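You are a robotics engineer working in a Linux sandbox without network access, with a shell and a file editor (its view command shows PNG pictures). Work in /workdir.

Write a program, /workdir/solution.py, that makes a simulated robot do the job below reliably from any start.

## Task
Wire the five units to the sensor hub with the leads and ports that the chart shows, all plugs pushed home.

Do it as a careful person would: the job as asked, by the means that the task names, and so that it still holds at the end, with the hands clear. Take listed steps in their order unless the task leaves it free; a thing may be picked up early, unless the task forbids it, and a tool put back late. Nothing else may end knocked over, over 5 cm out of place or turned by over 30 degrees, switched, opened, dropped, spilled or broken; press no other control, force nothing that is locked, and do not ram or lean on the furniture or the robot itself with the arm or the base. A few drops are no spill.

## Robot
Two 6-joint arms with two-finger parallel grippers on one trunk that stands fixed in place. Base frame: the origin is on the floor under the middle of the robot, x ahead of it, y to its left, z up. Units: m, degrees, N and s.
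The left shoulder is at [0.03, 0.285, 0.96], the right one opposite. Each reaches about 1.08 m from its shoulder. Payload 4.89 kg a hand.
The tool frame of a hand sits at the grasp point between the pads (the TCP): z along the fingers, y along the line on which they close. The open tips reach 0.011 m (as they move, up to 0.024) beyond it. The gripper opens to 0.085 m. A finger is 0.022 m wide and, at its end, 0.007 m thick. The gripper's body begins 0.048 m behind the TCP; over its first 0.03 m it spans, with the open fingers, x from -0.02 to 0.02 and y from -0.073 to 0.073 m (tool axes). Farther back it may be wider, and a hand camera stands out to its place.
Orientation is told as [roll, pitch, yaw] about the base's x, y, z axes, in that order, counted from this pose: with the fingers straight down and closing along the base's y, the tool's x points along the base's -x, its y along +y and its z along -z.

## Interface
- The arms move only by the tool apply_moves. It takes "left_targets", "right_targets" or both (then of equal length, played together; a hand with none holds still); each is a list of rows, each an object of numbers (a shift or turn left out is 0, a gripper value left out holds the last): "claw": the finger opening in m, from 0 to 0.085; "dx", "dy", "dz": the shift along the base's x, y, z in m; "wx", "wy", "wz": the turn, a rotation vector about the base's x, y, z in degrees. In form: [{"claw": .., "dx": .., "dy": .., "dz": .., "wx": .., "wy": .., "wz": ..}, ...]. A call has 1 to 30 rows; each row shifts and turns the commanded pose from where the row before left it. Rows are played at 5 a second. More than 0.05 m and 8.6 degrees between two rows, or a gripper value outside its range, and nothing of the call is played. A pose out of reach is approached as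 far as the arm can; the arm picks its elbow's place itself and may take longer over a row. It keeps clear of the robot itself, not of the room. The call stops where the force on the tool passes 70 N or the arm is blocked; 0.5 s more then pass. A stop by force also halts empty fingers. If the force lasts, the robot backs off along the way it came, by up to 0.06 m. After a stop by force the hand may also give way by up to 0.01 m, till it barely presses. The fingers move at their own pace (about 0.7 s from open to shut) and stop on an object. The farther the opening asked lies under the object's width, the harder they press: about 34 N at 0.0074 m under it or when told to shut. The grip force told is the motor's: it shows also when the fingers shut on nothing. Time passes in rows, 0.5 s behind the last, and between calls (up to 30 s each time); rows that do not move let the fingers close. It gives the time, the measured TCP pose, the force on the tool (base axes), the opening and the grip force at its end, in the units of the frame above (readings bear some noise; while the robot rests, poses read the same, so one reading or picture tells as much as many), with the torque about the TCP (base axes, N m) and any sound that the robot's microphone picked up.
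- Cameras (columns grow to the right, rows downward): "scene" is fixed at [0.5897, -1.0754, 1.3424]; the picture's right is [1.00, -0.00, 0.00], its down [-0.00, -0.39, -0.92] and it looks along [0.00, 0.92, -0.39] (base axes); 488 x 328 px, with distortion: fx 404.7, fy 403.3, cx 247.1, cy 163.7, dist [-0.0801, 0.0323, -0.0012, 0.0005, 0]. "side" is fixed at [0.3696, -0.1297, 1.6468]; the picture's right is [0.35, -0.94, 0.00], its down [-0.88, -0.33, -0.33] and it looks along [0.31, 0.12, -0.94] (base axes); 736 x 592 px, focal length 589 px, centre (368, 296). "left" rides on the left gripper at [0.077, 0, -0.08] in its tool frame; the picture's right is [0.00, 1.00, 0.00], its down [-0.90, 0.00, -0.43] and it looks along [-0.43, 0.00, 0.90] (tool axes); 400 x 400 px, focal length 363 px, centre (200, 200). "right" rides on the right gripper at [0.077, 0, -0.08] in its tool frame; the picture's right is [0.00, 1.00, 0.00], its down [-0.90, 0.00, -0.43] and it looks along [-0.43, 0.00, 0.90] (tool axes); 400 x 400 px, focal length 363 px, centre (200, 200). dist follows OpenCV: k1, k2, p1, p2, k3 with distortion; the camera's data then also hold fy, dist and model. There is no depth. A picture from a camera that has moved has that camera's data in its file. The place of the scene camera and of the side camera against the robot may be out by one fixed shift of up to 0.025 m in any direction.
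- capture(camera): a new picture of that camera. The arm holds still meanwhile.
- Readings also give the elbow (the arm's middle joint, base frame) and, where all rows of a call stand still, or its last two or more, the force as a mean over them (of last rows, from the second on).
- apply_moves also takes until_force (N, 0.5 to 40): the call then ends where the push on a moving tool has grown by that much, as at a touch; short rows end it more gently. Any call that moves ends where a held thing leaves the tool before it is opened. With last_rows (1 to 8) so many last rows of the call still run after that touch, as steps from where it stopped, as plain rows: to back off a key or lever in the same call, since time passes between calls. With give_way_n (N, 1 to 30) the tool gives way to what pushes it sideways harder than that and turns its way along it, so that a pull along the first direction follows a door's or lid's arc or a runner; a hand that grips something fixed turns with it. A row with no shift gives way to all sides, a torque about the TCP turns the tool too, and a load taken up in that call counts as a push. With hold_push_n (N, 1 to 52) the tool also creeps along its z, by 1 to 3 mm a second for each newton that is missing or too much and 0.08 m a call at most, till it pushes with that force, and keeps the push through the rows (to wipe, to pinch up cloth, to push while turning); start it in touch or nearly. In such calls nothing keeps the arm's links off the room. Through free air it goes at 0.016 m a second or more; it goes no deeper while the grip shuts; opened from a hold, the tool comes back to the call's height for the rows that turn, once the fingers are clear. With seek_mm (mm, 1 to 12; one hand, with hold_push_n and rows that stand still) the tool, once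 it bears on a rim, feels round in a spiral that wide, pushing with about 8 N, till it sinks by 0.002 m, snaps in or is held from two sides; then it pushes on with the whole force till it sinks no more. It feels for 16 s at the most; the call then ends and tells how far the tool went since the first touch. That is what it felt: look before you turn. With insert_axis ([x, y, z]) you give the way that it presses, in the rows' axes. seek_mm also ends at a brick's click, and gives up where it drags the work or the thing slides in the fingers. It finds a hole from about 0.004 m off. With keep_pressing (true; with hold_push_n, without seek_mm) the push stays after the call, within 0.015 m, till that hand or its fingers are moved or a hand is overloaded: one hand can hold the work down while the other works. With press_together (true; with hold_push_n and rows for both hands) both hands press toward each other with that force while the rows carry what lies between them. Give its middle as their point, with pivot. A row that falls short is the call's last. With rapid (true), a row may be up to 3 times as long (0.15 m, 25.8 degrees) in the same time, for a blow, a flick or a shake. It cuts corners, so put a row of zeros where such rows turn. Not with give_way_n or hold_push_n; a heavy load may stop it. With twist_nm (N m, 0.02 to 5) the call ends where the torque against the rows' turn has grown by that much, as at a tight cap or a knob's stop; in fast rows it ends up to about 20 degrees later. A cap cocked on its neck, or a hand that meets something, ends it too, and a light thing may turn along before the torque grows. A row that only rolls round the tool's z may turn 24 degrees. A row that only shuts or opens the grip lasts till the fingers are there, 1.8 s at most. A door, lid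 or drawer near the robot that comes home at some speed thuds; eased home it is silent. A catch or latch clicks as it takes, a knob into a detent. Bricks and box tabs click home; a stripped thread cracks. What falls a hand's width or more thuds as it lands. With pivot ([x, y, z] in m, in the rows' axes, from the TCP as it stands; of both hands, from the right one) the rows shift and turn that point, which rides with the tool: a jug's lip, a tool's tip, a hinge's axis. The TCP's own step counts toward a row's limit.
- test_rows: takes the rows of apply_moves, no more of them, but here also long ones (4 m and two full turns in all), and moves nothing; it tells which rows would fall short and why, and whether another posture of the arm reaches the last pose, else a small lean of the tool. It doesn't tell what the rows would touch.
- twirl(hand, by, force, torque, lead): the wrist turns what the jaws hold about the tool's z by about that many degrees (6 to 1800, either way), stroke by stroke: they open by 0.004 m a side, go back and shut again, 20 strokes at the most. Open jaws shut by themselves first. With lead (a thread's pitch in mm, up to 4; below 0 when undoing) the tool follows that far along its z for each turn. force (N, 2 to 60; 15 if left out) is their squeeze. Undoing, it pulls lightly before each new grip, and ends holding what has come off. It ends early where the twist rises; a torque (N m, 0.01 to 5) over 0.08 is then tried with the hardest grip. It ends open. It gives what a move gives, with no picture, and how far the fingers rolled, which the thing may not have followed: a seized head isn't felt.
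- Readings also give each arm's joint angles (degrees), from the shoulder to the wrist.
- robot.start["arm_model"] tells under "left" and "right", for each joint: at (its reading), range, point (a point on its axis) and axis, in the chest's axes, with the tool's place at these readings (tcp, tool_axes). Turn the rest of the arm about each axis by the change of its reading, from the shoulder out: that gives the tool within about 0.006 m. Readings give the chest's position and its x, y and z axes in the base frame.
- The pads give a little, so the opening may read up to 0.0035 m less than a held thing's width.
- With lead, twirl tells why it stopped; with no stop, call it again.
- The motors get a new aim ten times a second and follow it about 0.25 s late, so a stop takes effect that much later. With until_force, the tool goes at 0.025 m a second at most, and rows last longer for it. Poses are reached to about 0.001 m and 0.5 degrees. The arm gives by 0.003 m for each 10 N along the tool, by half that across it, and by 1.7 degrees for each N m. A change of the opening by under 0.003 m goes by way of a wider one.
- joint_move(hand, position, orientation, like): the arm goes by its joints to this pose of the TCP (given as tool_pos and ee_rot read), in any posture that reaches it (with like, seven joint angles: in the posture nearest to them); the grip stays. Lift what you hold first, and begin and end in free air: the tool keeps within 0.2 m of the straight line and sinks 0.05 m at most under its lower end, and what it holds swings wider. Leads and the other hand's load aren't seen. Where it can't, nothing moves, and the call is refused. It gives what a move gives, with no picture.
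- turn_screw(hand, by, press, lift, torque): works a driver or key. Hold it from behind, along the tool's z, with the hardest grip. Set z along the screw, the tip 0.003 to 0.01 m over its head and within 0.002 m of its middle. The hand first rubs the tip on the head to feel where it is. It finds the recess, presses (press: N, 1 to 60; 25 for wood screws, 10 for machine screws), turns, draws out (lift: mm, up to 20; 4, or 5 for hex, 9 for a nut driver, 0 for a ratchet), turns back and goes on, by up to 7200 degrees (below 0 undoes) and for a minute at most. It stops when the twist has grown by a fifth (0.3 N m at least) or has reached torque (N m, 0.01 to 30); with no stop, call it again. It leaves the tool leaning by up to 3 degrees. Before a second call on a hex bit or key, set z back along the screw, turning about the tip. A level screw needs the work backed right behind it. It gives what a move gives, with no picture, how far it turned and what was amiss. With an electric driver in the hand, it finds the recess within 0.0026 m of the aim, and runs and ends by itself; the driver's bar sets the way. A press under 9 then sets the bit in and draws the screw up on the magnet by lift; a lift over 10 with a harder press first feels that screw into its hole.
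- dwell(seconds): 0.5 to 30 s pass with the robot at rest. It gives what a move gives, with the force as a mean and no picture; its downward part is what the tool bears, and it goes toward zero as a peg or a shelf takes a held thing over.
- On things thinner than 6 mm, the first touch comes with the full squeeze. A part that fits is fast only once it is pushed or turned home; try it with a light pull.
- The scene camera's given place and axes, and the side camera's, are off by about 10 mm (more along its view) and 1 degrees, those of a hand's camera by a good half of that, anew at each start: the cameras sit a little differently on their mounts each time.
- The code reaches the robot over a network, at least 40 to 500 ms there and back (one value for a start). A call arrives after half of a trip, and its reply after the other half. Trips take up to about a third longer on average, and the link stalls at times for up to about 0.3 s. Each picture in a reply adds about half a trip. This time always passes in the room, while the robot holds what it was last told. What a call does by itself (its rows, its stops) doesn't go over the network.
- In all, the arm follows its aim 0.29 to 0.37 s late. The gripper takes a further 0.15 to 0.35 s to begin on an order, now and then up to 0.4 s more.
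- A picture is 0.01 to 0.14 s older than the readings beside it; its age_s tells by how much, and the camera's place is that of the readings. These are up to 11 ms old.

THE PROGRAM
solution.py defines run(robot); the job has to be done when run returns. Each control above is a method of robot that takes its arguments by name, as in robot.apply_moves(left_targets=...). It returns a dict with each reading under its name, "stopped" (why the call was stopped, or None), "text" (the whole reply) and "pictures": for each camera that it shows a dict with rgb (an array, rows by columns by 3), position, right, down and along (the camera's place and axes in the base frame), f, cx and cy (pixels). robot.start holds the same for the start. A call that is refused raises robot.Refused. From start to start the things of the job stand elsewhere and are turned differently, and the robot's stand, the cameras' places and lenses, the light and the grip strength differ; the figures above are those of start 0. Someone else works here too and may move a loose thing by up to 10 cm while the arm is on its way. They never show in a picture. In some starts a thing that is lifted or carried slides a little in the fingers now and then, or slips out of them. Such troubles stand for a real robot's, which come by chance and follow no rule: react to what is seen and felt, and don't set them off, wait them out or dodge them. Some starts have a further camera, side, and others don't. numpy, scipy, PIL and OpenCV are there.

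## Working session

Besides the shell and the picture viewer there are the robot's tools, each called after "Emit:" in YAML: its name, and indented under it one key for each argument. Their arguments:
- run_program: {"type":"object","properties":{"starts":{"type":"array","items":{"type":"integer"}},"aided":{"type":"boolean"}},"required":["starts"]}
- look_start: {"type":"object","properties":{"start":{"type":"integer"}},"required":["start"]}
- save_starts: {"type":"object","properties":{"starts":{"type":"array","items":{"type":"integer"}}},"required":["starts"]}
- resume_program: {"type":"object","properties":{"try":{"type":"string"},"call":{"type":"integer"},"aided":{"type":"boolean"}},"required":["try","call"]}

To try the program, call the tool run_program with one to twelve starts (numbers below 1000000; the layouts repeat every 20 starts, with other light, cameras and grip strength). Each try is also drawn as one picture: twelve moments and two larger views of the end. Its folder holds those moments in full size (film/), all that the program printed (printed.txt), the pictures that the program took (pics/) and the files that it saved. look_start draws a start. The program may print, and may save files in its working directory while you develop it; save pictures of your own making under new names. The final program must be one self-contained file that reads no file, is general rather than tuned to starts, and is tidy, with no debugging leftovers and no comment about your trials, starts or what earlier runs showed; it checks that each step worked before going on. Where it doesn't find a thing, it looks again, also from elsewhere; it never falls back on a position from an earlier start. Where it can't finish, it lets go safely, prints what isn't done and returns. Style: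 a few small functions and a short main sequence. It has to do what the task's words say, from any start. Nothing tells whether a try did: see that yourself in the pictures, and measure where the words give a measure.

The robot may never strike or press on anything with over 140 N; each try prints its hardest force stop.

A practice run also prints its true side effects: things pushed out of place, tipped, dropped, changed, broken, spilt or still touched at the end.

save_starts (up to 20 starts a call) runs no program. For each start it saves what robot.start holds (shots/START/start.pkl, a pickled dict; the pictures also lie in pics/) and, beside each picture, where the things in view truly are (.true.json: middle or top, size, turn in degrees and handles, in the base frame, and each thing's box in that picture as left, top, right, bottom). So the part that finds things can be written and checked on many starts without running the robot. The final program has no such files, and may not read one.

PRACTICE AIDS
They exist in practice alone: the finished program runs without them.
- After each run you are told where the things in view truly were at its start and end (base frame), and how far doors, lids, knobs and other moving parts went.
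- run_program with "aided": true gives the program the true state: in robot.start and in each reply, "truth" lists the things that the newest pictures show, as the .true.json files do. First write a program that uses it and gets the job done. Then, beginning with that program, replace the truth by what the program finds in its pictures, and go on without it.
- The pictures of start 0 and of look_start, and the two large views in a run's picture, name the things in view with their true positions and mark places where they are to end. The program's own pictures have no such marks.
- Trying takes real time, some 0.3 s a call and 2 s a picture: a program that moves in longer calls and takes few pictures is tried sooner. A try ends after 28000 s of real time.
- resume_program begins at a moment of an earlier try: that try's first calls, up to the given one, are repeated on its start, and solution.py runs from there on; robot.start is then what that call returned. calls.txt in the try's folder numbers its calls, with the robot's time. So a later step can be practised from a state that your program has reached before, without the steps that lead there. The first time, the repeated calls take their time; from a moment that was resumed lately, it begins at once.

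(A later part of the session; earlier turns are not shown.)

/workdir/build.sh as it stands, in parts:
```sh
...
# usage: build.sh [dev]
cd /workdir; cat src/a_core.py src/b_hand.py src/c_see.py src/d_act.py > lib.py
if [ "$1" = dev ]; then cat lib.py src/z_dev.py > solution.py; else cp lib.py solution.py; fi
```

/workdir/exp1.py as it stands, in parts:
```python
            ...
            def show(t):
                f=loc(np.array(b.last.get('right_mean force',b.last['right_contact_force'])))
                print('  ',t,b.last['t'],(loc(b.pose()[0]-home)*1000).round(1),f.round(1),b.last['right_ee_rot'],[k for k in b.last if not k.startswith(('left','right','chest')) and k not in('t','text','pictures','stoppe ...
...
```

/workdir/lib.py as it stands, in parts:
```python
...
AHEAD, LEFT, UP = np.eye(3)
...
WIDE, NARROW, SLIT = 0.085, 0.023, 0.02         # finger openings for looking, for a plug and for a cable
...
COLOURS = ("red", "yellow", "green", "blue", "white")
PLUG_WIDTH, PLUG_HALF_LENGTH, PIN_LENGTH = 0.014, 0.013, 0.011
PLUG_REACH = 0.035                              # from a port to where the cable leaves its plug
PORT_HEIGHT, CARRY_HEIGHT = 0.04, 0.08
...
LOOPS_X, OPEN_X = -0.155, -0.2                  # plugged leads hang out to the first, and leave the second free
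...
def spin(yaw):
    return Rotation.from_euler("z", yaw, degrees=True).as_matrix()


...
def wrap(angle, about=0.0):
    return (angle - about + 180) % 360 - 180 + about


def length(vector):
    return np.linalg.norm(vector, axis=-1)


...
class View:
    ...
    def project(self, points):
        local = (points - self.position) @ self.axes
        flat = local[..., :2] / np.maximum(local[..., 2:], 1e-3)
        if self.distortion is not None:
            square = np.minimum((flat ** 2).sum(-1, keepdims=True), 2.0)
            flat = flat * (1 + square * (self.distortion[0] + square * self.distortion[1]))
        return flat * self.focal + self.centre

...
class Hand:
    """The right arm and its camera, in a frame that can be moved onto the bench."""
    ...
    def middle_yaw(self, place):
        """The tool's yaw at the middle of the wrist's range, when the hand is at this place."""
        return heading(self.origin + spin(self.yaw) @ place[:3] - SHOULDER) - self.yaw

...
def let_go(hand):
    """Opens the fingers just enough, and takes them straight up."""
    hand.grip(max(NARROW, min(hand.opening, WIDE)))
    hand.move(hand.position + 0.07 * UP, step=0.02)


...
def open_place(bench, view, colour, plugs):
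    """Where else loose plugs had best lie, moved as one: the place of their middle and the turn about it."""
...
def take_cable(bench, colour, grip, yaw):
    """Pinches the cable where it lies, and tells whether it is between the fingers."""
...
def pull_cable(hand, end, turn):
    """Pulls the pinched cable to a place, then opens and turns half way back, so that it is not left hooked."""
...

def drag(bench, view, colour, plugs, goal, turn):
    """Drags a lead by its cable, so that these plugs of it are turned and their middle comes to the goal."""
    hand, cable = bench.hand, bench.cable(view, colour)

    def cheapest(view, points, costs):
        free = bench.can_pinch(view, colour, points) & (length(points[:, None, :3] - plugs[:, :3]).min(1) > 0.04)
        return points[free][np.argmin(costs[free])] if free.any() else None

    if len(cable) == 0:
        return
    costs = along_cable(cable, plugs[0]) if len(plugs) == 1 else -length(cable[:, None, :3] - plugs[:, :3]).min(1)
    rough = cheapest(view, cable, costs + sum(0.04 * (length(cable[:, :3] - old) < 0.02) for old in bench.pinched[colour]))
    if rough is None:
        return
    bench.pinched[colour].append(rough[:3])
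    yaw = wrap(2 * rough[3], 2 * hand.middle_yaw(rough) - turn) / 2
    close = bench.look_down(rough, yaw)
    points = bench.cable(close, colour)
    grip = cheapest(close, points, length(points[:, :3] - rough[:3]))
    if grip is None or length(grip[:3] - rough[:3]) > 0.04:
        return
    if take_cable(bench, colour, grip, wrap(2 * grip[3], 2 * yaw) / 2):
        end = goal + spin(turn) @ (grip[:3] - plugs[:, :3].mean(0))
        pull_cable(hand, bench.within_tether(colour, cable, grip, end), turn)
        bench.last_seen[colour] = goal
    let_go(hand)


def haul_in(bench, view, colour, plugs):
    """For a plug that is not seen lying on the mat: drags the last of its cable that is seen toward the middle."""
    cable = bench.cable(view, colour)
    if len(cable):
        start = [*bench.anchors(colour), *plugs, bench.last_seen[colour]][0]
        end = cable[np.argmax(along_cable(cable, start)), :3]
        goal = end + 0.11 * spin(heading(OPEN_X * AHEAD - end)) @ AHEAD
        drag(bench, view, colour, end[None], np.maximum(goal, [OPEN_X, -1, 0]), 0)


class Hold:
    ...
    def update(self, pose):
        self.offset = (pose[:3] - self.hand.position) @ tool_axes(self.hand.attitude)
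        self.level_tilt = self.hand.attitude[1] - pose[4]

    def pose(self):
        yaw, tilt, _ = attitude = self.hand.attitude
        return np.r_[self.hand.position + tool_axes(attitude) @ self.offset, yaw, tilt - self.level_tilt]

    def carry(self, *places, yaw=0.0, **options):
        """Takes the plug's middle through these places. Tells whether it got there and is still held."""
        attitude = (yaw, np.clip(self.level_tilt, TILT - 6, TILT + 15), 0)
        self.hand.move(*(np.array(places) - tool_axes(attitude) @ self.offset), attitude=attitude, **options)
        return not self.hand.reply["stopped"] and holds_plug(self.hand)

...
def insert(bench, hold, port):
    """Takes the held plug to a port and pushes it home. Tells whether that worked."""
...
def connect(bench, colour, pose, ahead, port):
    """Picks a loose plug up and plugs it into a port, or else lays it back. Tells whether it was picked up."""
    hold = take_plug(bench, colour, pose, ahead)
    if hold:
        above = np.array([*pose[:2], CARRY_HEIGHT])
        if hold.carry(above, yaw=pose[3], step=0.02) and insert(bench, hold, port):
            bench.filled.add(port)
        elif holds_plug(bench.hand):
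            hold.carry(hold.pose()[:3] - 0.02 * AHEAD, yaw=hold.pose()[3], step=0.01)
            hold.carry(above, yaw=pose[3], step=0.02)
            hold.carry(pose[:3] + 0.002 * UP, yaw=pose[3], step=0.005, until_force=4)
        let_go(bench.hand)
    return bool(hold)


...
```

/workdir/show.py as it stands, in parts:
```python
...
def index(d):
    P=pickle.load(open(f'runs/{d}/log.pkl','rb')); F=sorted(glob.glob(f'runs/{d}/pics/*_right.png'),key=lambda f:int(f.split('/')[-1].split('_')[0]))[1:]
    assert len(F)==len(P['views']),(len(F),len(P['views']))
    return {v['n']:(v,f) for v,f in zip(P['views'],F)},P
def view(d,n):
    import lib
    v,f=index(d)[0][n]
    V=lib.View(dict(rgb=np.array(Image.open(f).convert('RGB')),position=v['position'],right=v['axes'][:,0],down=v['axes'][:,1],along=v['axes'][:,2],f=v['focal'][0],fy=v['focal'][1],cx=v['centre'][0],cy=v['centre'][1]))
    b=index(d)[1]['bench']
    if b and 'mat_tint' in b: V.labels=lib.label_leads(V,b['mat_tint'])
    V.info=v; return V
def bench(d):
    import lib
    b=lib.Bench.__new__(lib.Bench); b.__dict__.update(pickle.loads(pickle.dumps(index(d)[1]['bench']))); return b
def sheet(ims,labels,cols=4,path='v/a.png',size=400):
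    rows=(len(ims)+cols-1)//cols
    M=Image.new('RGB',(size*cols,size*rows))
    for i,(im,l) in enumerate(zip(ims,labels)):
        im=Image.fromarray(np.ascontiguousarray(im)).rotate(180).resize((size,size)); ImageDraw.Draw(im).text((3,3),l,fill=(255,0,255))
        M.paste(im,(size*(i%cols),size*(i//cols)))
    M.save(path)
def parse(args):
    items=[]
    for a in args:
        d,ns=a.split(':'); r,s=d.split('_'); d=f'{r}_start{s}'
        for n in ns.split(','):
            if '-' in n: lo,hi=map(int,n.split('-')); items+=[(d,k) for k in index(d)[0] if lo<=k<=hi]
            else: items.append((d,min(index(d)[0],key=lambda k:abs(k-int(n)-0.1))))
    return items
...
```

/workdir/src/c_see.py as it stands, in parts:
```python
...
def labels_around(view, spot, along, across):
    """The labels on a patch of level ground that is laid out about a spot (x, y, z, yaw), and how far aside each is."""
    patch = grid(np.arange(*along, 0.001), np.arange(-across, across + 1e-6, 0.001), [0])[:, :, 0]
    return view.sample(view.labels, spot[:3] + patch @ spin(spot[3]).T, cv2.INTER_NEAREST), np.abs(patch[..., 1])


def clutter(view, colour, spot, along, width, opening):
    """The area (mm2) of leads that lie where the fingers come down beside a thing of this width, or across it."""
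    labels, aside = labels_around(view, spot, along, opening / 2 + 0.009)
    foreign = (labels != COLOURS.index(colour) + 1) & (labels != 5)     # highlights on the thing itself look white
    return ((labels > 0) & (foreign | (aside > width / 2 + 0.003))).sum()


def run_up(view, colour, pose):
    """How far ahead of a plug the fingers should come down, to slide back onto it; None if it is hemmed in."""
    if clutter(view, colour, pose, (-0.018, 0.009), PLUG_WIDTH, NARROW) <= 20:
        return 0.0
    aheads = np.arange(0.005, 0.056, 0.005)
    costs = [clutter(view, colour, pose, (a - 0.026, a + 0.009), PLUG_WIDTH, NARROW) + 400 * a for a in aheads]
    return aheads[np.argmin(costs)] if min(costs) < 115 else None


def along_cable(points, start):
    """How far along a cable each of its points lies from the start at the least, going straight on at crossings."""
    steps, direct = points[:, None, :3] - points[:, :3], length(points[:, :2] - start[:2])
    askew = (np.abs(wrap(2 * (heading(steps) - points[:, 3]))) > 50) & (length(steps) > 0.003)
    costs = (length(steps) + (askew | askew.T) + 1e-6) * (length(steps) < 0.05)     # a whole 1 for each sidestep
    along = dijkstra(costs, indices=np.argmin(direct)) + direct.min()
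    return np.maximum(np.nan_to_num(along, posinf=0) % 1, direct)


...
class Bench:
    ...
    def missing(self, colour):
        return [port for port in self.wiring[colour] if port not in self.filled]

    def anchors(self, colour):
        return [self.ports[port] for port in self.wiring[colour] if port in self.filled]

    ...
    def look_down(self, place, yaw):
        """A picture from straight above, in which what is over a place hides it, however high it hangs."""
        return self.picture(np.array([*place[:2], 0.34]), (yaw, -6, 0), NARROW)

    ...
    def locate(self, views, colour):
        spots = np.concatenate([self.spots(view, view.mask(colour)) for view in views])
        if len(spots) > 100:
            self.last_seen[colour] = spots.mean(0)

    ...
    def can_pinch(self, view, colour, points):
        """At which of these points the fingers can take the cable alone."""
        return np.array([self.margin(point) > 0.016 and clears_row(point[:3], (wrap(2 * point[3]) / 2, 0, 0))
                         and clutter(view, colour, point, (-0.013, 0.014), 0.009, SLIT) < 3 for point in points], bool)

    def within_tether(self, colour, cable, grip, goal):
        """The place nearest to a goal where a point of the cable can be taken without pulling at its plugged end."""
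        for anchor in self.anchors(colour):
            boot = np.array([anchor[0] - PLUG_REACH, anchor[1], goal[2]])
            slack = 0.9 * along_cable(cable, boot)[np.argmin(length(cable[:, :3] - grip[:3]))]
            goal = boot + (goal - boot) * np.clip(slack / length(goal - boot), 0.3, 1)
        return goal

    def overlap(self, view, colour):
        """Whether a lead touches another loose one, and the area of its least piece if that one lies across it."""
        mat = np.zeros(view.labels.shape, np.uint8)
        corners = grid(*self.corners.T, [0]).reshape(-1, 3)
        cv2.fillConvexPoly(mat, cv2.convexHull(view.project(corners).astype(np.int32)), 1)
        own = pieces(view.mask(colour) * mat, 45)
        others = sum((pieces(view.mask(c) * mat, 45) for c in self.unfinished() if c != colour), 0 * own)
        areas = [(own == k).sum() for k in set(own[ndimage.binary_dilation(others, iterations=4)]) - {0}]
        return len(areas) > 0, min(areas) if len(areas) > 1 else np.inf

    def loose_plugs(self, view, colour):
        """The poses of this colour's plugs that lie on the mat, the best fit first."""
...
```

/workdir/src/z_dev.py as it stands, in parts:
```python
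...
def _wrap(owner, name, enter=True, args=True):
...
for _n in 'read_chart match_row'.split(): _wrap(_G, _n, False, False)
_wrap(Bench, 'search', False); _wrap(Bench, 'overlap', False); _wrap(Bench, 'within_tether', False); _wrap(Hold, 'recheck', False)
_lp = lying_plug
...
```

```bash
cd /workdir; ls runs | tail -5; python3 summ.py 010 011 012 013
```

```text
008_start58
010_start53
011_start53
012_start55
013_start41
010_start53 | GREEN: s1 C3@8 h | RED: P@22 t crowded crowded C1@42+20 h s1 C5@59 h | INSPECT@71 -0.4/0.86 0.0/0.88 2.0/0.15 ok 2.0/0.20 1.6/0.20 | GREEN: s1 C0@89 h | WHITE: P@103 t C6@121 h s1 C9@137 h | INSPECT@149 ok END 864.3 n=6
011_start53 | RED: s1 C5@4 h | INSPECT@16 -0.2/0.86 -0.4/0.88 1.8/0.15 1.4/0.18 0.2/0.81 0.0/0.85 -0.2/0.22 -0.2/0.88 4.4/0.19 1.4/0.20 | GREEN: P@32 t C0@50 h s1 C3@66 h | RED: s1 NOGRASP s1 P@88 t s1 NOGRASP s1 P@106 SHORTc107[-30.0, -1.6, 15.4] t s1 NOGRASP s1 | WHITE: P@126 t C9@144 h s1 C6@160 h | RED: s1 NOGRASP s1 P@176 t s1 NOGRASP s1 P@194 SHORTc195[-63.9, 3.0, 34.1] t SHORTc203[-0.3, 0.3, -6.3] s1 NOGRASP s1 | RED: s1 NOGRASP s1 P@216 t s1 NOGRASP s1 P@234 SHORTc235[-41.6, 3.5, 21.6] t s1 NOGRASP s1 | RED: s1 NOGRASP s1 P@256 t s1 NOGRASP s1 P@274 SHORTc275[-42.3, 3.7, 21.0] t s1 NOGRASP s1 | RED: s1 NOGRASP s1 P@296 t s1 C1@314 h | INSPECT@326 ok 2.6/0.88 0.0/0.73 0.6/0.68 END 1945.7 n=6
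012_start55 | RED: s1 NOGRASP s1 P@10 t s1 NOGRASP s1 P@32 t s1 NOGRASP s1 | WHITE: s1 C6@56 h | RED: s1 NOGRASP s1 P@74 t s1 NOGRASP s1 P@94 t s1 NOGRASP s1 | RED: s1 NOGRASP s1 P@120 t s1 C1@138 h | INSPECT@150 1.6/0.18 1.0/0.23 ok | YELLOW: P@162 t C7@180 h s1 C2@196 h | INSPECT@208 ok END 941.2 n=4
013_start41 | RED: s1 C1@8 h | GREEN: s1 C3@24 h | INSPECT@36 1.8/0.16 0.4/0.21 1.6/0.15 -0.4/0.83 0.8/0.19 1.2/0.16 -0.4/0.88 1.4/0.16 1.8/0.17 1.6/0.15 | RED: s1 crowded C5@54+25 HEARD pop c60 BADHOLD F2 s1 | INSPECT@70 -0.4/0.83 -1.4/0.47 | GREEN: s1 NOGRASP s1 P@88 t s1 NOGRASP s1 P@106 t F2 s1 NOGRASP s1 | YELLOW: C7@128 h s1 C2@144 h | BLUE: P@162 t C8@180 h s1 C4@196 h | WHITE: P@214 t C9@232 h s1 C6@248 h | RED: s1 NOGRASP s1 P@268 t s1 NOGRASP s1 P@288 t s1 NOGRASP s1 | GREEN: s1 NOGRASP s1 P@310 t s1 C0@328 h | RED: s1 C5@344 h | INSPECT@356 ok 0.2/0.21 ok | RED: s1 C1@370 h | INSPECT@382 ok END 1307.1 n=10
```

```bash
cd /workdir
python3 - <<'E'
p='show.py'; s=open(p).read()
s=s.replace("    assert len(F)","    F=F if len(F)==len(P['views']) else sorted(glob.glob(f'runs/{d}/pics/*_right.png'),key=lambda f:int(f.split('/')[-1].split('_')[0]))[-len(P['views']):]\n    assert len(F)")
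open(p,'w').write(s)
E
python3 show.py 010_53:2,4,22,40,42,58 011_53:2,20,84,104,172,212,292 013_41:2,4 && echo ok
```

```text
ok
```

View /workdir/v/a.png

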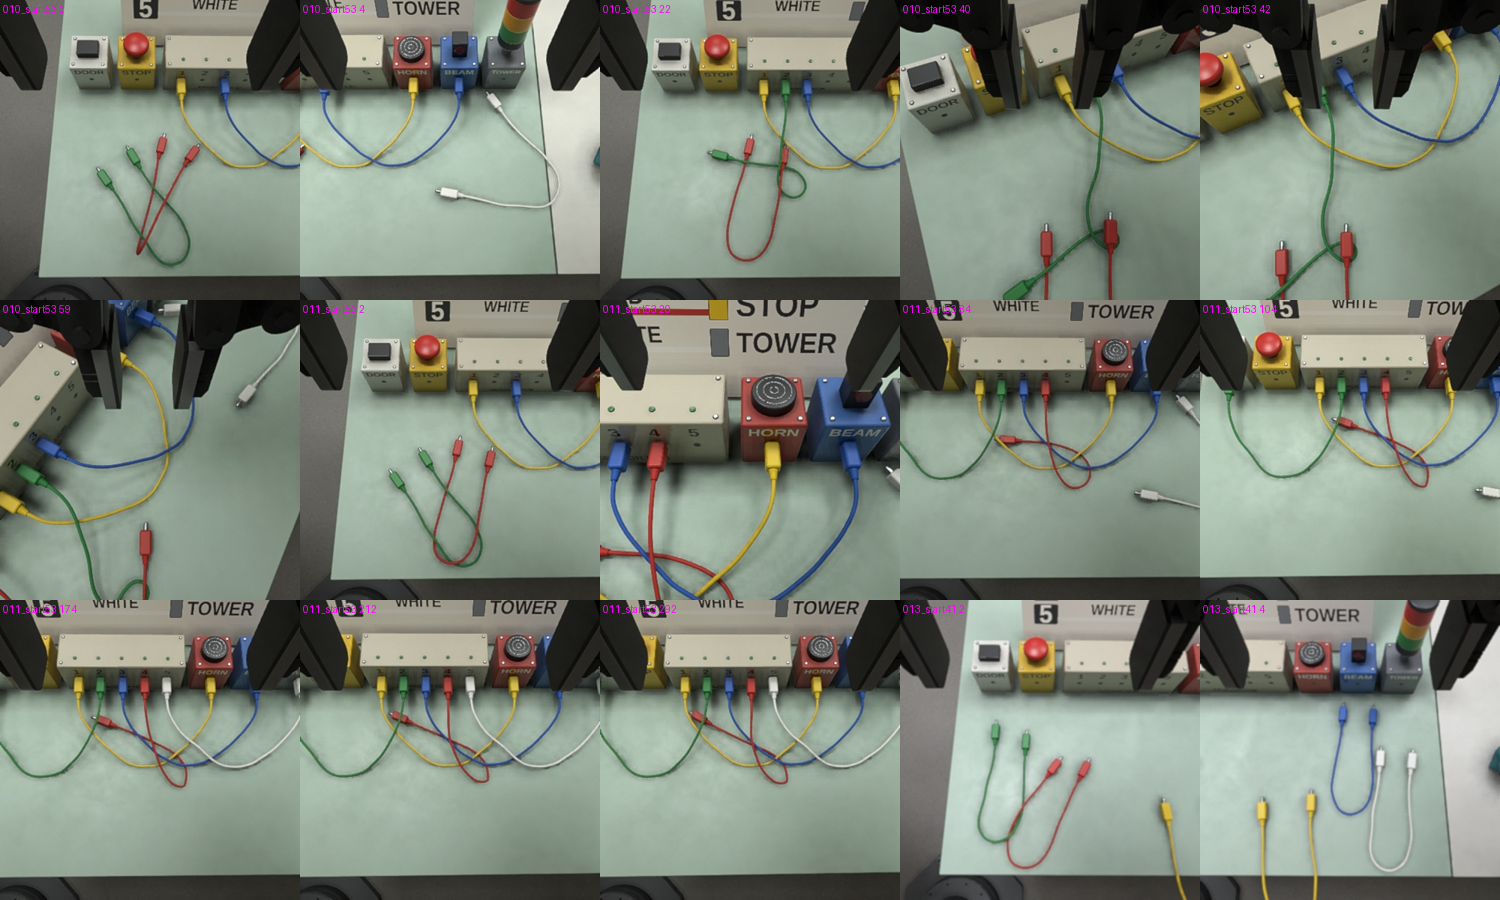

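```bash
cd /workdir && grep -E "\] drag|within_tether|\] take_cable|\] pull_cable|^      mv.*(changed|-0.0[0-9]*, 0.03[0-9]*\])" runs/011_start53/log.txt | grep -A4 "drag B V[0-9]* red" | grep -v "0.02[0-9]*\] err" | sed 's/arr([0-9, ]*)//; s/stopped in.*/STOP/' | cut -c1-170 | head -48; python3 show.py 011_53:88,90,108,178,196,218,298,312 012_55:10,30,52,92,118,136,140 && echo ok
```

```text
  [1428s c88] drag B V88 red [[-0.0925, 0.0275, 0.007, 85.3333, 0.0]] [-0.19, 0.0275, 0.007] -5.333
    [1432s c90] take_cable B red [-0.1629, -0.1051, 0.003, 140.8861] -39.11
    within_tether B red  [-0.1629, -0.1051, 0.003, 140.8861] [-0.2724, -0.098, 0.003] = [-0.1901, -0.0765, 0.003]
    [1445s c96] pull_cable H [-0.1901, -0.0765, 0.003] -5.333
--
  [1464s c106] drag B V106 red [[-0.0648, 0.031, 0.007, 67.0, 0.0]] [-0.19, 0.031, 0.007] 13
    [1467s c108] take_cable B red [-0.0644, -0.0387, 0.003, -172.8589] 7.141
    within_tether B red  [-0.0644, -0.0387, 0.003, -172.8589] [-0.1739, -0.0368, 0.003] = [-0.0767, -0.0363, 0.003]
    [1481s c114] pull_cable H [-0.0767, -0.0363, 0.003] 13
--
  [1621s c176] drag B V176 red [[-0.0641, 0.0309, 0.007, 67.0, 0.0]] [-0.19, 0.0309, 0.007] 13
    [1625s c178] take_cable B red [-0.1561, -0.07, 0.003, -145.1689] 34.83
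    within_tether B red  [-0.1561, -0.07, 0.003, -145.1689] [-0.2569, -0.0882, 0.003] = [-0.1458, -0.0621, 0.003]
    [1638s c184] pull_cable H [-0.1458, -0.0621, 0.003] 13
--
  [1657s c194] drag B V194 red [[-0.057, 0.0463, 0.007, 64.6667, 0.0]] [-0.19, 0.0463, 0.007] 15.33
    [1661s c196] take_cable B red [-0.0439, -0.0369, 0.003, -179.7615] 0.2385
    within_tether B red  [-0.0439, -0.0369, 0.003, -179.7615] [-0.1553, -0.0304, 0.003] = [-0.0711, -0.0344, 0.003]
    [1674s c202] pull_cable H [-0.0711, -0.0344, 0.003] 15.33
--
  [1698s c216] drag B V216 red [[-0.0572, 0.0458, 0.007, 64.6667, 0.0]] [-0.19, 0.0458, 0.007] 15.33
    [1703s c218] take_cable B red [-0.1574, -0.0703, 0.003, 47.6163] 47.62
    within_tether B red  [-0.1574, -0.0703, 0.003, 47.6163] [-0.2559, -0.0926, 0.003] = [-0.1495, -0.0654, 0.003]
    [1716s c224] pull_cable H [-0.1495, -0.0654, 0.003] 15.33
--
  [1735s c234] drag B V234 red [[-0.0553, 0.0507, 0.007, 64.6667, 0.0]] [-0.19, 0.0507, 0.007] 15.33
    [1739s c236] take_cable B red [-0.0572, -0.0371, 0.003, 177.4338] -2.566
    within_tether B red  [-0.0572, -0.0371, 0.003, 177.4338] [-0.1686, -0.0344, 0.003] = [-0.0751, -0.0356, 0.003]
    [1753s c242] pull_cable H [-0.0751, -0.0356, 0.003] 15.33
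--
  [1777s c256] drag B V256 red [[-0.0556, 0.0503, 0.007, 62.3333, 0.0]] [-0.19, 0.0503, 0.007] 17.67
    [1782s c258] take_cable B red [-0.159, -0.0704, 0.003, 51.6167] 51.62
    within_tether B red  [-0.159, -0.0704, 0.003, 51.6167] [-0.2519, -0.0961, 0.003] = [-0.1501, -0.0679, 0.003]
    [1795s c264] pull_cable H [-0.1501, -0.0679, 0.003] 17.67
--
  [1814s c274] drag B V274 red [[-0.0548, 0.0536, 0.007, 62.3333, 0.0]] [-0.19, 0.0536, 0.007] 17.67
    [1818s c276] take_cable B red [-0.0573, -0.0366, 0.003, 177.422] -2.578
    within_tether B red  [-0.0573, -0.0366, 0.003, 177.422] [-0.165, -0.0331, 0.003] = [-0.074, -0.0352, 0.003]
    [1831s c282] pull_cable H [-0.074, -0.0352, 0.003] 17.67
--
  [1855s c296] drag B V296 red [[-0.0555, 0.0534, 0.007, 57.6667, 0.0]] [-0.19, 0.0534, 0.007] 22.33
    [1861s c298] take_cable B red [-0.0783, 0.0147, 0.003, 62.2137] 62.21
    within_tether B red  [-0.0783, 0.0147, 0.003, 62.2137] [-0.1964, 0.0089, 0.003] = [-0.1727, 0.0023, 0.003]
    [1874s c304] pull_cable H [-0.1727, 0.0023, 0.003] 22.33
ok
```

View /workdir/v/a.png

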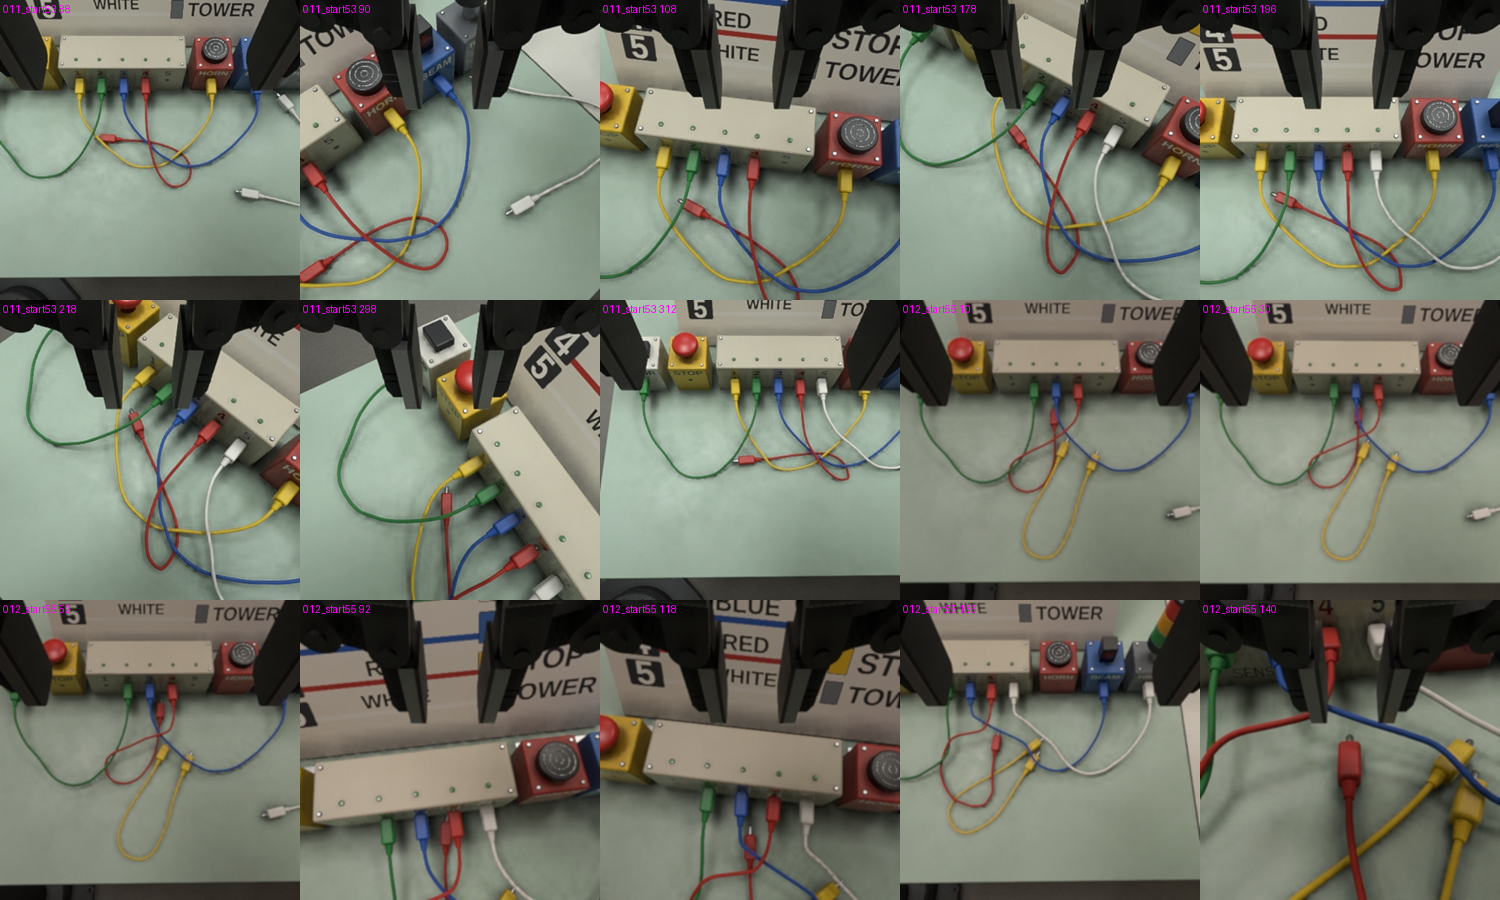

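```bash
cd /workdir && grep -hE "run_up|within_grasp" runs/011_start53/log.txt runs/013_start41/log.txt runs/012_start55/log.txt | grep -B1 "within_grasp.*None" | grep -v '^--' | cut -c1-110 | awk '!s[substr($0,1,60)]++' | head -30; sed -n '/c54\] connect/,/inspect/p' runs/013_start41/log.txt | cut -c1-170 | head -24; python3 show.py 011_53:86,174 013_41:22,34,52,54,56,63,70,86,104,126,266,286,308 && echo ok
```

```text
  run_up V86 red [-0.0925, 0.028, 0.007, 87.6667, 0.0] = None
  within_grasp B red [-0.0925, 0.0275, 0.007, 85.3333, 0.0] = None
  within_grasp B red [-0.0658, 0.0273, 0.007, 67.0, 0.0] = None
  within_grasp B red [-0.0615, 0.0343, 0.007, 64.6667, 0.0] = None
  within_grasp B white [-0.2035, -0.1465, 0.007, 83.0, 0.0] = ([-0.2034, -0.146, 0.007, 83.0, 0.0] 0)
  within_grasp B red [-0.0638, 0.0313, 0.007, 67.0, 0.0] = None
  within_grasp B red [-0.0572, 0.0458, 0.007, 64.6667, 0.0] = None
  within_grasp B red [-0.057, 0.0463, 0.007, 64.6667, 0.0] = None
  within_grasp B red [-0.055, 0.0503, 0.007, 64.6667, 0.0] = None
  within_grasp B red [-0.0558, 0.0493, 0.007, 60.0, 0.0] = None
  within_grasp B red [-0.0553, 0.0507, 0.007, 62.3333, 0.0] = None
  within_grasp B red [-0.0541, 0.0543, 0.007, 62.3333, 0.0] = None
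  within_grasp B red [-0.055, 0.0537, 0.007, 57.6667, 0.0] = None
  within_grasp B red [-0.0559, 0.0537, 0.007, 57.6667, 0.0] = None
  within_grasp B red [-0.0415, 0.1435, 0.007, -2.3333, 0.0] = ([-0.0425, 0.1435, 0.007, -4.6667, 0.0] 0.025)
  within_grasp B green [-0.0489, 0.1535, 0.007, 39.3333, 0.0] = None
  within_grasp B green [-0.0488, 0.1524, 0.007, 37.0, 0.0] = None
  within_grasp B green [-0.0489, 0.1541, 0.007, 39.3333, 0.0] = None
  within_grasp B white [-0.1745, -0.2149, 0.007, 71.6667, 0.0] = ([-0.1747, -0.2153, 0.007, 71.6667, 0.0] 0)
  within_grasp B red [-0.0207, 0.1542, 0.007, 27.6667, 0.0] = None
  run_up V286 red [-0.0335, 0.1436, 0.007, -7.0, 0.0] = 0.025
  within_grasp B red [-0.033, 0.1435, 0.007, -7.0, 0.0] = None
  within_grasp B red [-0.0493, 0.1268, 0.007, 316.0, 0.0] = None
  within_grasp B green [-0.026, 0.162, 0.007, 339.3333, 0.0] = None
  run_up V8 red [-0.0464, 0.0025, 0.007, 0.0, 0.0] = None
  within_grasp B red [-0.047, 0.004, 0.007, 4.6667, 0.0] = None
  run_up V28 red [-0.0325, -0.005, 0.007, 4.6667, 0.0] = None
  within_grasp B red [-0.0385, -0.0055, 0.007, 4.6667, 0.0] = None
  run_up V50 red [-0.0325, -0.0184, 0.007, -4.6667, 0.0] = None
  within_grasp B red [-0.0315, -0.018, 0.007, -4.6667, 0.0] = None
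  [645s c54] connect B red [-0.0425, 0.1435, 0.007, -4.6667, 0.0] 0.025 5
    [645s c54] take_plug B red [-0.0425, 0.1435, 0.007, -4.6667, 0.0] 0.025
      mv c55 to [-0.0276, 0.1423, 0.08] err [0.  0.4 0.7] att [-4.7 15.2 -0.2] F [ 0.5 -0.8 -0.3] op 0.0237  
      still_there V56 red [-0.0425, 0.1435, 0.007, -4.6667, 0.0] = True
      mv c57 to [-0.0276, 0.1423, 0.03] err [ 0.3  0.6 -1.2] att [-4.7 14.7  0. ] F [ 0.8  0.4 -0.3] op 0.0237  
      mv c58 to [-0.0525, 0.1444, 0.03] err [ 0.3 -0.3  0.9] att [-4.7 15.2  0.2] F [ 1.  -0.1  0.1] op 0.0237  
      grip c59 0.0065 -> 0.0142 20.7 F [-0.1 -0.5 -0.6]  
    = H
    HEARD pop c60
    mv c60 to [-0.0522, 0.1443, 0.1031] err [-0.7 -0.7  0.2] att [-4.7 15.2  0.2] F [-1.4 -1.  -0.9] op 0.0142 pop 
    [658s c60] insert B H 5
      mv c61 to [-0.0648, -0.036, 0.1031] err [ 0.7 -0.  -0.2] att [-0.5 15.1  0. ] F [-0.1  0.5 -0.4] op 0.0142  
      mv c62 to [-0.0467, -0.036, 0.0631] err [-0.5 -0.3  0.3] att [-0.  15.4 -0.2] F [ 0.4 -0.5 -0.5] op 0.0142  
      gripped_plug V63 [-0.0374, -0.0364, 0.0402, -0.0063, 0.2] = ([-0.0304, -0.0355, 0.0336, -0.0063, -11.8] 0.7535)
      recheck H = False
    = False
    mv c64 to [-0.0729, -0.0364, 0.0593] err [ 0.4 -0.1  0.5] att [ 0.2 26.9  0. ] F [0.1 0.2 0. ] op 0.0142  
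    mv c65 to [-0.065, 0.1445, 0.1057] err [-0.6 -0.3 -0.2] att [-4.7 27.4  0.2] F [-0.6  0.2 -0.4] op 0.0142  
    mv c66 to [-0.065, 0.1445, 0.0347] err [-0.1 -0.   9.1] att [-4.6 27.3 -0.3] F [-1.1 -0.3  1. ] op 0.0142  stopped in row 16 (right hand): the force on the tool chang
    grip c67 0.023 -> 0.023 0.1 F [ 0.4 -0.2 -0.7]  
    mv c68 to [-0.0659, 0.1447, 0.1138] err [0.1 0.1 0.6] att [-4.6 27.2 -0.3] F [-0.1 -0.1  0.3] op 0.023  
  = True
  lying V70 ([-0.0193, 0.1542, 0.007, 46.0, 0.0] 0.6732)
  lying V70 ([-0.039, 0.132, 0.007, 4.6667, 0.0] 0.7256)
ok
```

View /workdir/v/a.png

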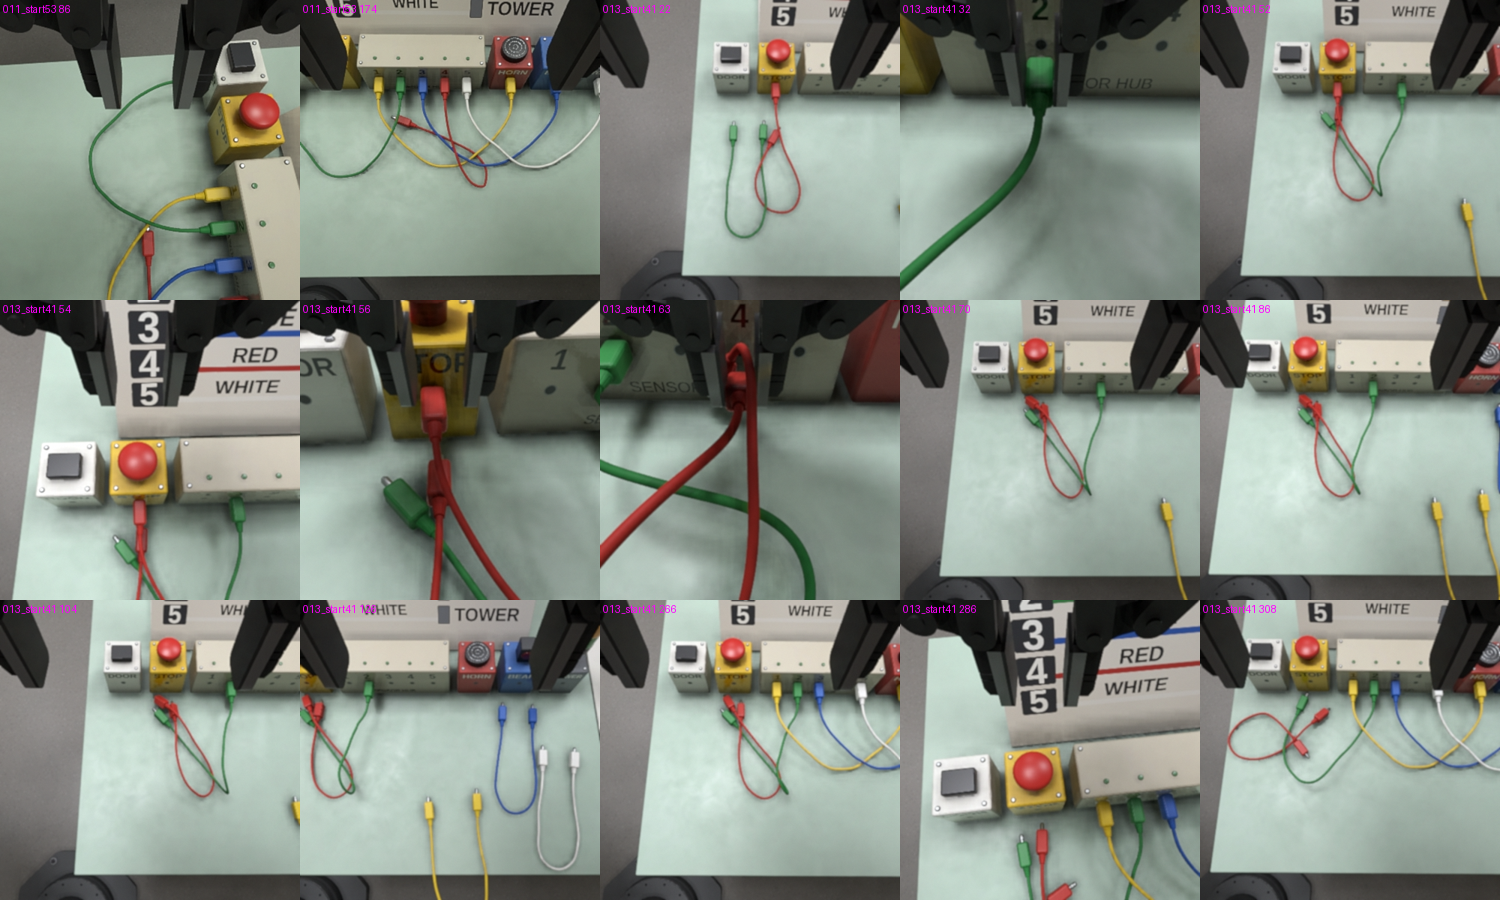

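```bash
cd /workdir && python3 - <<'E'
p='src/c_see.py'; s=open(p).read()
def sub(a,b,new):
    global s
    i=s.index(a); j=s.index(b,i) if b else len(s); s=s[:i]+new+s[j:]
def rep(a,b):
    global s
    assert a in s,a
    s=s.replace(a,b)
sub('def run_up','def along_cable','''def run_up(view, colour, pose):
    """How far ahead of a plug the fingers should come down, to slide back onto it; None if it is hemmed in."""
    beyond, _ = labels_around(view, pose, (0.018, 0.04), 0.008)
    if (beyond == COLOURS.index(colour) + 1).any(1).mean() > 0.8:       # its own cable runs along over it
        return None
    if clutter(view, colour, pose, (-0.018, 0.009), PLUG_WIDTH, NARROW) <= 20:
        return 0.0
    aheads = np.arange(0.005, 0.056, 0.005)
    costs = [clutter(view, colour, pose, (a - 0.026, a + 0.009), PLUG_WIDTH, NARROW) + 400 * a for a in aheads]
    ahead = aheads[np.argmin(costs)]
    return ahead if min(costs) < 115 and pose[0] + ahead * np.cos(np.radians(pose[3])) < -0.06 else None


''')
sub('    def within_tether','    def overlap','''    def within_tether(self, colour, cable, goals):
        """How near to their goals the points of a cable can be taken without pulling at its plugged end."""
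        for anchor in self.anchors(colour):
            boot = np.array([anchor[0] - PLUG_REACH, anchor[1], goals[0, 2]])
            slack = 0.9 * along_cable(cable, boot)
            goals = boot + (goals - boot) * np.minimum(slack / length(goals - boot), 1)[:, None]
            goals[slack < 0.09] = np.nan
        return goals

''')
open(p,'w').write(s)
p='src/d_act.py'; s=open(p).read()
sub('def drag','def haul_in','''def best_pinch(bench, view, colour, points, costs):
    """The point of least cost at which the fingers can take the cable, or None."""
    usable = np.isfinite(costs) & bench.can_pinch(view, colour, points)
    return points[usable][np.argmin(costs[usable])] if usable.any() else None


def drag(bench, view, colour, plugs, goal, turn):
    """Drags a lead by its cable, so that these plugs of it are turned and their middle comes to the goal."""
    hand, cable = bench.hand, bench.cable(view, colour)
    if len(cable) == 0:
        return
    goals = goal + (cable[:, :3] - plugs[:, :3].mean(0)) @ spin(turn).T
    ends = bench.within_tether(colour, cable, goals)
    reach = length(cable[:, None, :3] - plugs[:, :3]).min(1)
    costs = (along_cable(cable, plugs[0]) if len(plugs) == 1 else -reach) + length(goals - ends)
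    costs += sum(0.04 * (length(cable[:, :3] - old) < 0.02) for old in bench.pinched[colour])
    costs[reach < 0.04] = np.inf
    rough = best_pinch(bench, view, colour, cable, costs)
    if rough is None:
        return
    bench.pinched[colour].append(rough[:3])
    yaw = wrap(2 * rough[3], 2 * hand.middle_yaw(rough) - turn) / 2
    close = bench.look_down(rough, yaw)
    points, tree = bench.cable(close, colour), cKDTree(cable[:, :3])
    offsets = length(points[:, :3] - rough[:3]) + 0 * costs[tree.query(points[:, :3])[1]].clip(max=np.inf)
    grip = best_pinch(bench, close, colour, points, np.where(offsets < 0.04, offsets, np.inf))
    if grip is not None:
        if take_cable(bench, colour, grip, wrap(2 * grip[3], 2 * yaw) / 2):
            pull_cable(hand, ends[tree.query(grip[:3])[1]], turn)
            bench.last_seen[colour] = goal
        let_go(hand)


''')
rep('''    offsets = length(points[:, :3] - rough[:3]) + 0 * costs[tree.query(points[:, :3])[1]].clip(max=np.inf)
    grip = best_pinch(bench, close, colour, points, np.where(offsets < 0.04, offsets, np.inf))
''','''    offsets, allowed = length(points[:, :3] - rough[:3]), np.isfinite(costs[tree.query(points[:, :3])[1]])
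    grip = best_pinch(bench, close, colour, points, np.where(allowed & (offsets < 0.04), offsets, np.inf))
''')
rep('''        above = np.array([*pose[:2], CARRY_HEIGHT])
        if hold.carry(above, yaw=pose[3], step=0.02) and insert(bench, hold, port):
''','''        if hold.carry(np.array([*pose[:2], CARRY_HEIGHT]), yaw=pose[3], step=0.02) and insert(bench, hold, port):
''')
rep('''            hold.carry(hold.pose()[:3] - 0.02 * AHEAD, yaw=hold.pose()[3], step=0.01)
            hold.carry(above, yaw=pose[3], step=0.02)
            hold.carry(pose[:3] + 0.002 * UP, yaw=pose[3], step=0.005, until_force=4)
''','''            rest = np.array([min(pose[0], LOOPS_X - 0.02), pose[1], pose[2] + 0.002])
            hold.carry(hold.pose()[:3] - 0.02 * AHEAD, yaw=hold.pose()[3], step=0.01)
            hold.carry(rest + 0.05 * UP, yaw=pose[3], step=0.02)
            hold.carry(rest, yaw=pose[3], step=0.005, until_force=4)
''')
rep("or else lays it back.","or else lays it down.")
open(p,'w').write(s)
p='src/z_dev.py'; s=open(p).read()
rep("_wrap(Bench, 'within_tether', False); ","")
open(p,'w').write(s)
E
./build.sh dev; cat > t9.py <<'E'
import show,lib,numpy as np,sys,cv2
from lib import *
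ims=[];L=[]
for a in sys.argv[1:]:
    spec,c,filled=a.split('/'); (d,n),=show.parse([spec]); v=show.view(d,n); b=show.bench(d); b.filled=set(map(int,filled)); b.pinched={k:[] for k in COLOURS}
    P=show.index(d)[1]; h=Hand.__new__(Hand); h.origin,h.yaw=P['origin'],P['yaw']; b.hand=h; b.look_down=lambda *a:v; got={}
    lib.take_cable=lambda b,c,g,y: got.update(grip=g) or True; lib.pull_cable=lambda h,e,t: got.update(end=e,turn=t); lib.let_go=lambda h:None
    plugs=b.loose_plugs(v,c); b.locate([v],c)
    if len(plugs)<len(b.missing(c)): haul_in(b,v,c,plugs)
    else: drag(b,v,c,plugs,*open_place(b,v,c,plugs))
    im=cv2.resize(v.rgb,(800,800),interpolation=cv2.INTER_CUBIC); px=lambda p:tuple(int(x) for x in v.project(p[:3])*2)
    if got: cv2.arrowedLine(im,px(got['grip']),px(got['end']),(0,255,255),2); cv2.circle(im,px(b.last_seen[c]),6,(255,0,255),2)
    ims.append(cv2.getRectSubPix(im,(600,600),(400.,330.))); L.append(f'{d} {n} {c} {len(plugs)} turn {got.get("turn",0):.0f}')
show.sheet(ims,L,cols=4,size=340)
E
python3 t9.py 011_53:88/red/5274803 011_53:176/red/527480369 008_55:253/red/9034827 008_55:253/red/90348275 008_53:570/red/274869031 013_41:88/green/3 007_38:335/green/015274869 008_55:205/red/9034827
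```

```text
(no output)
```

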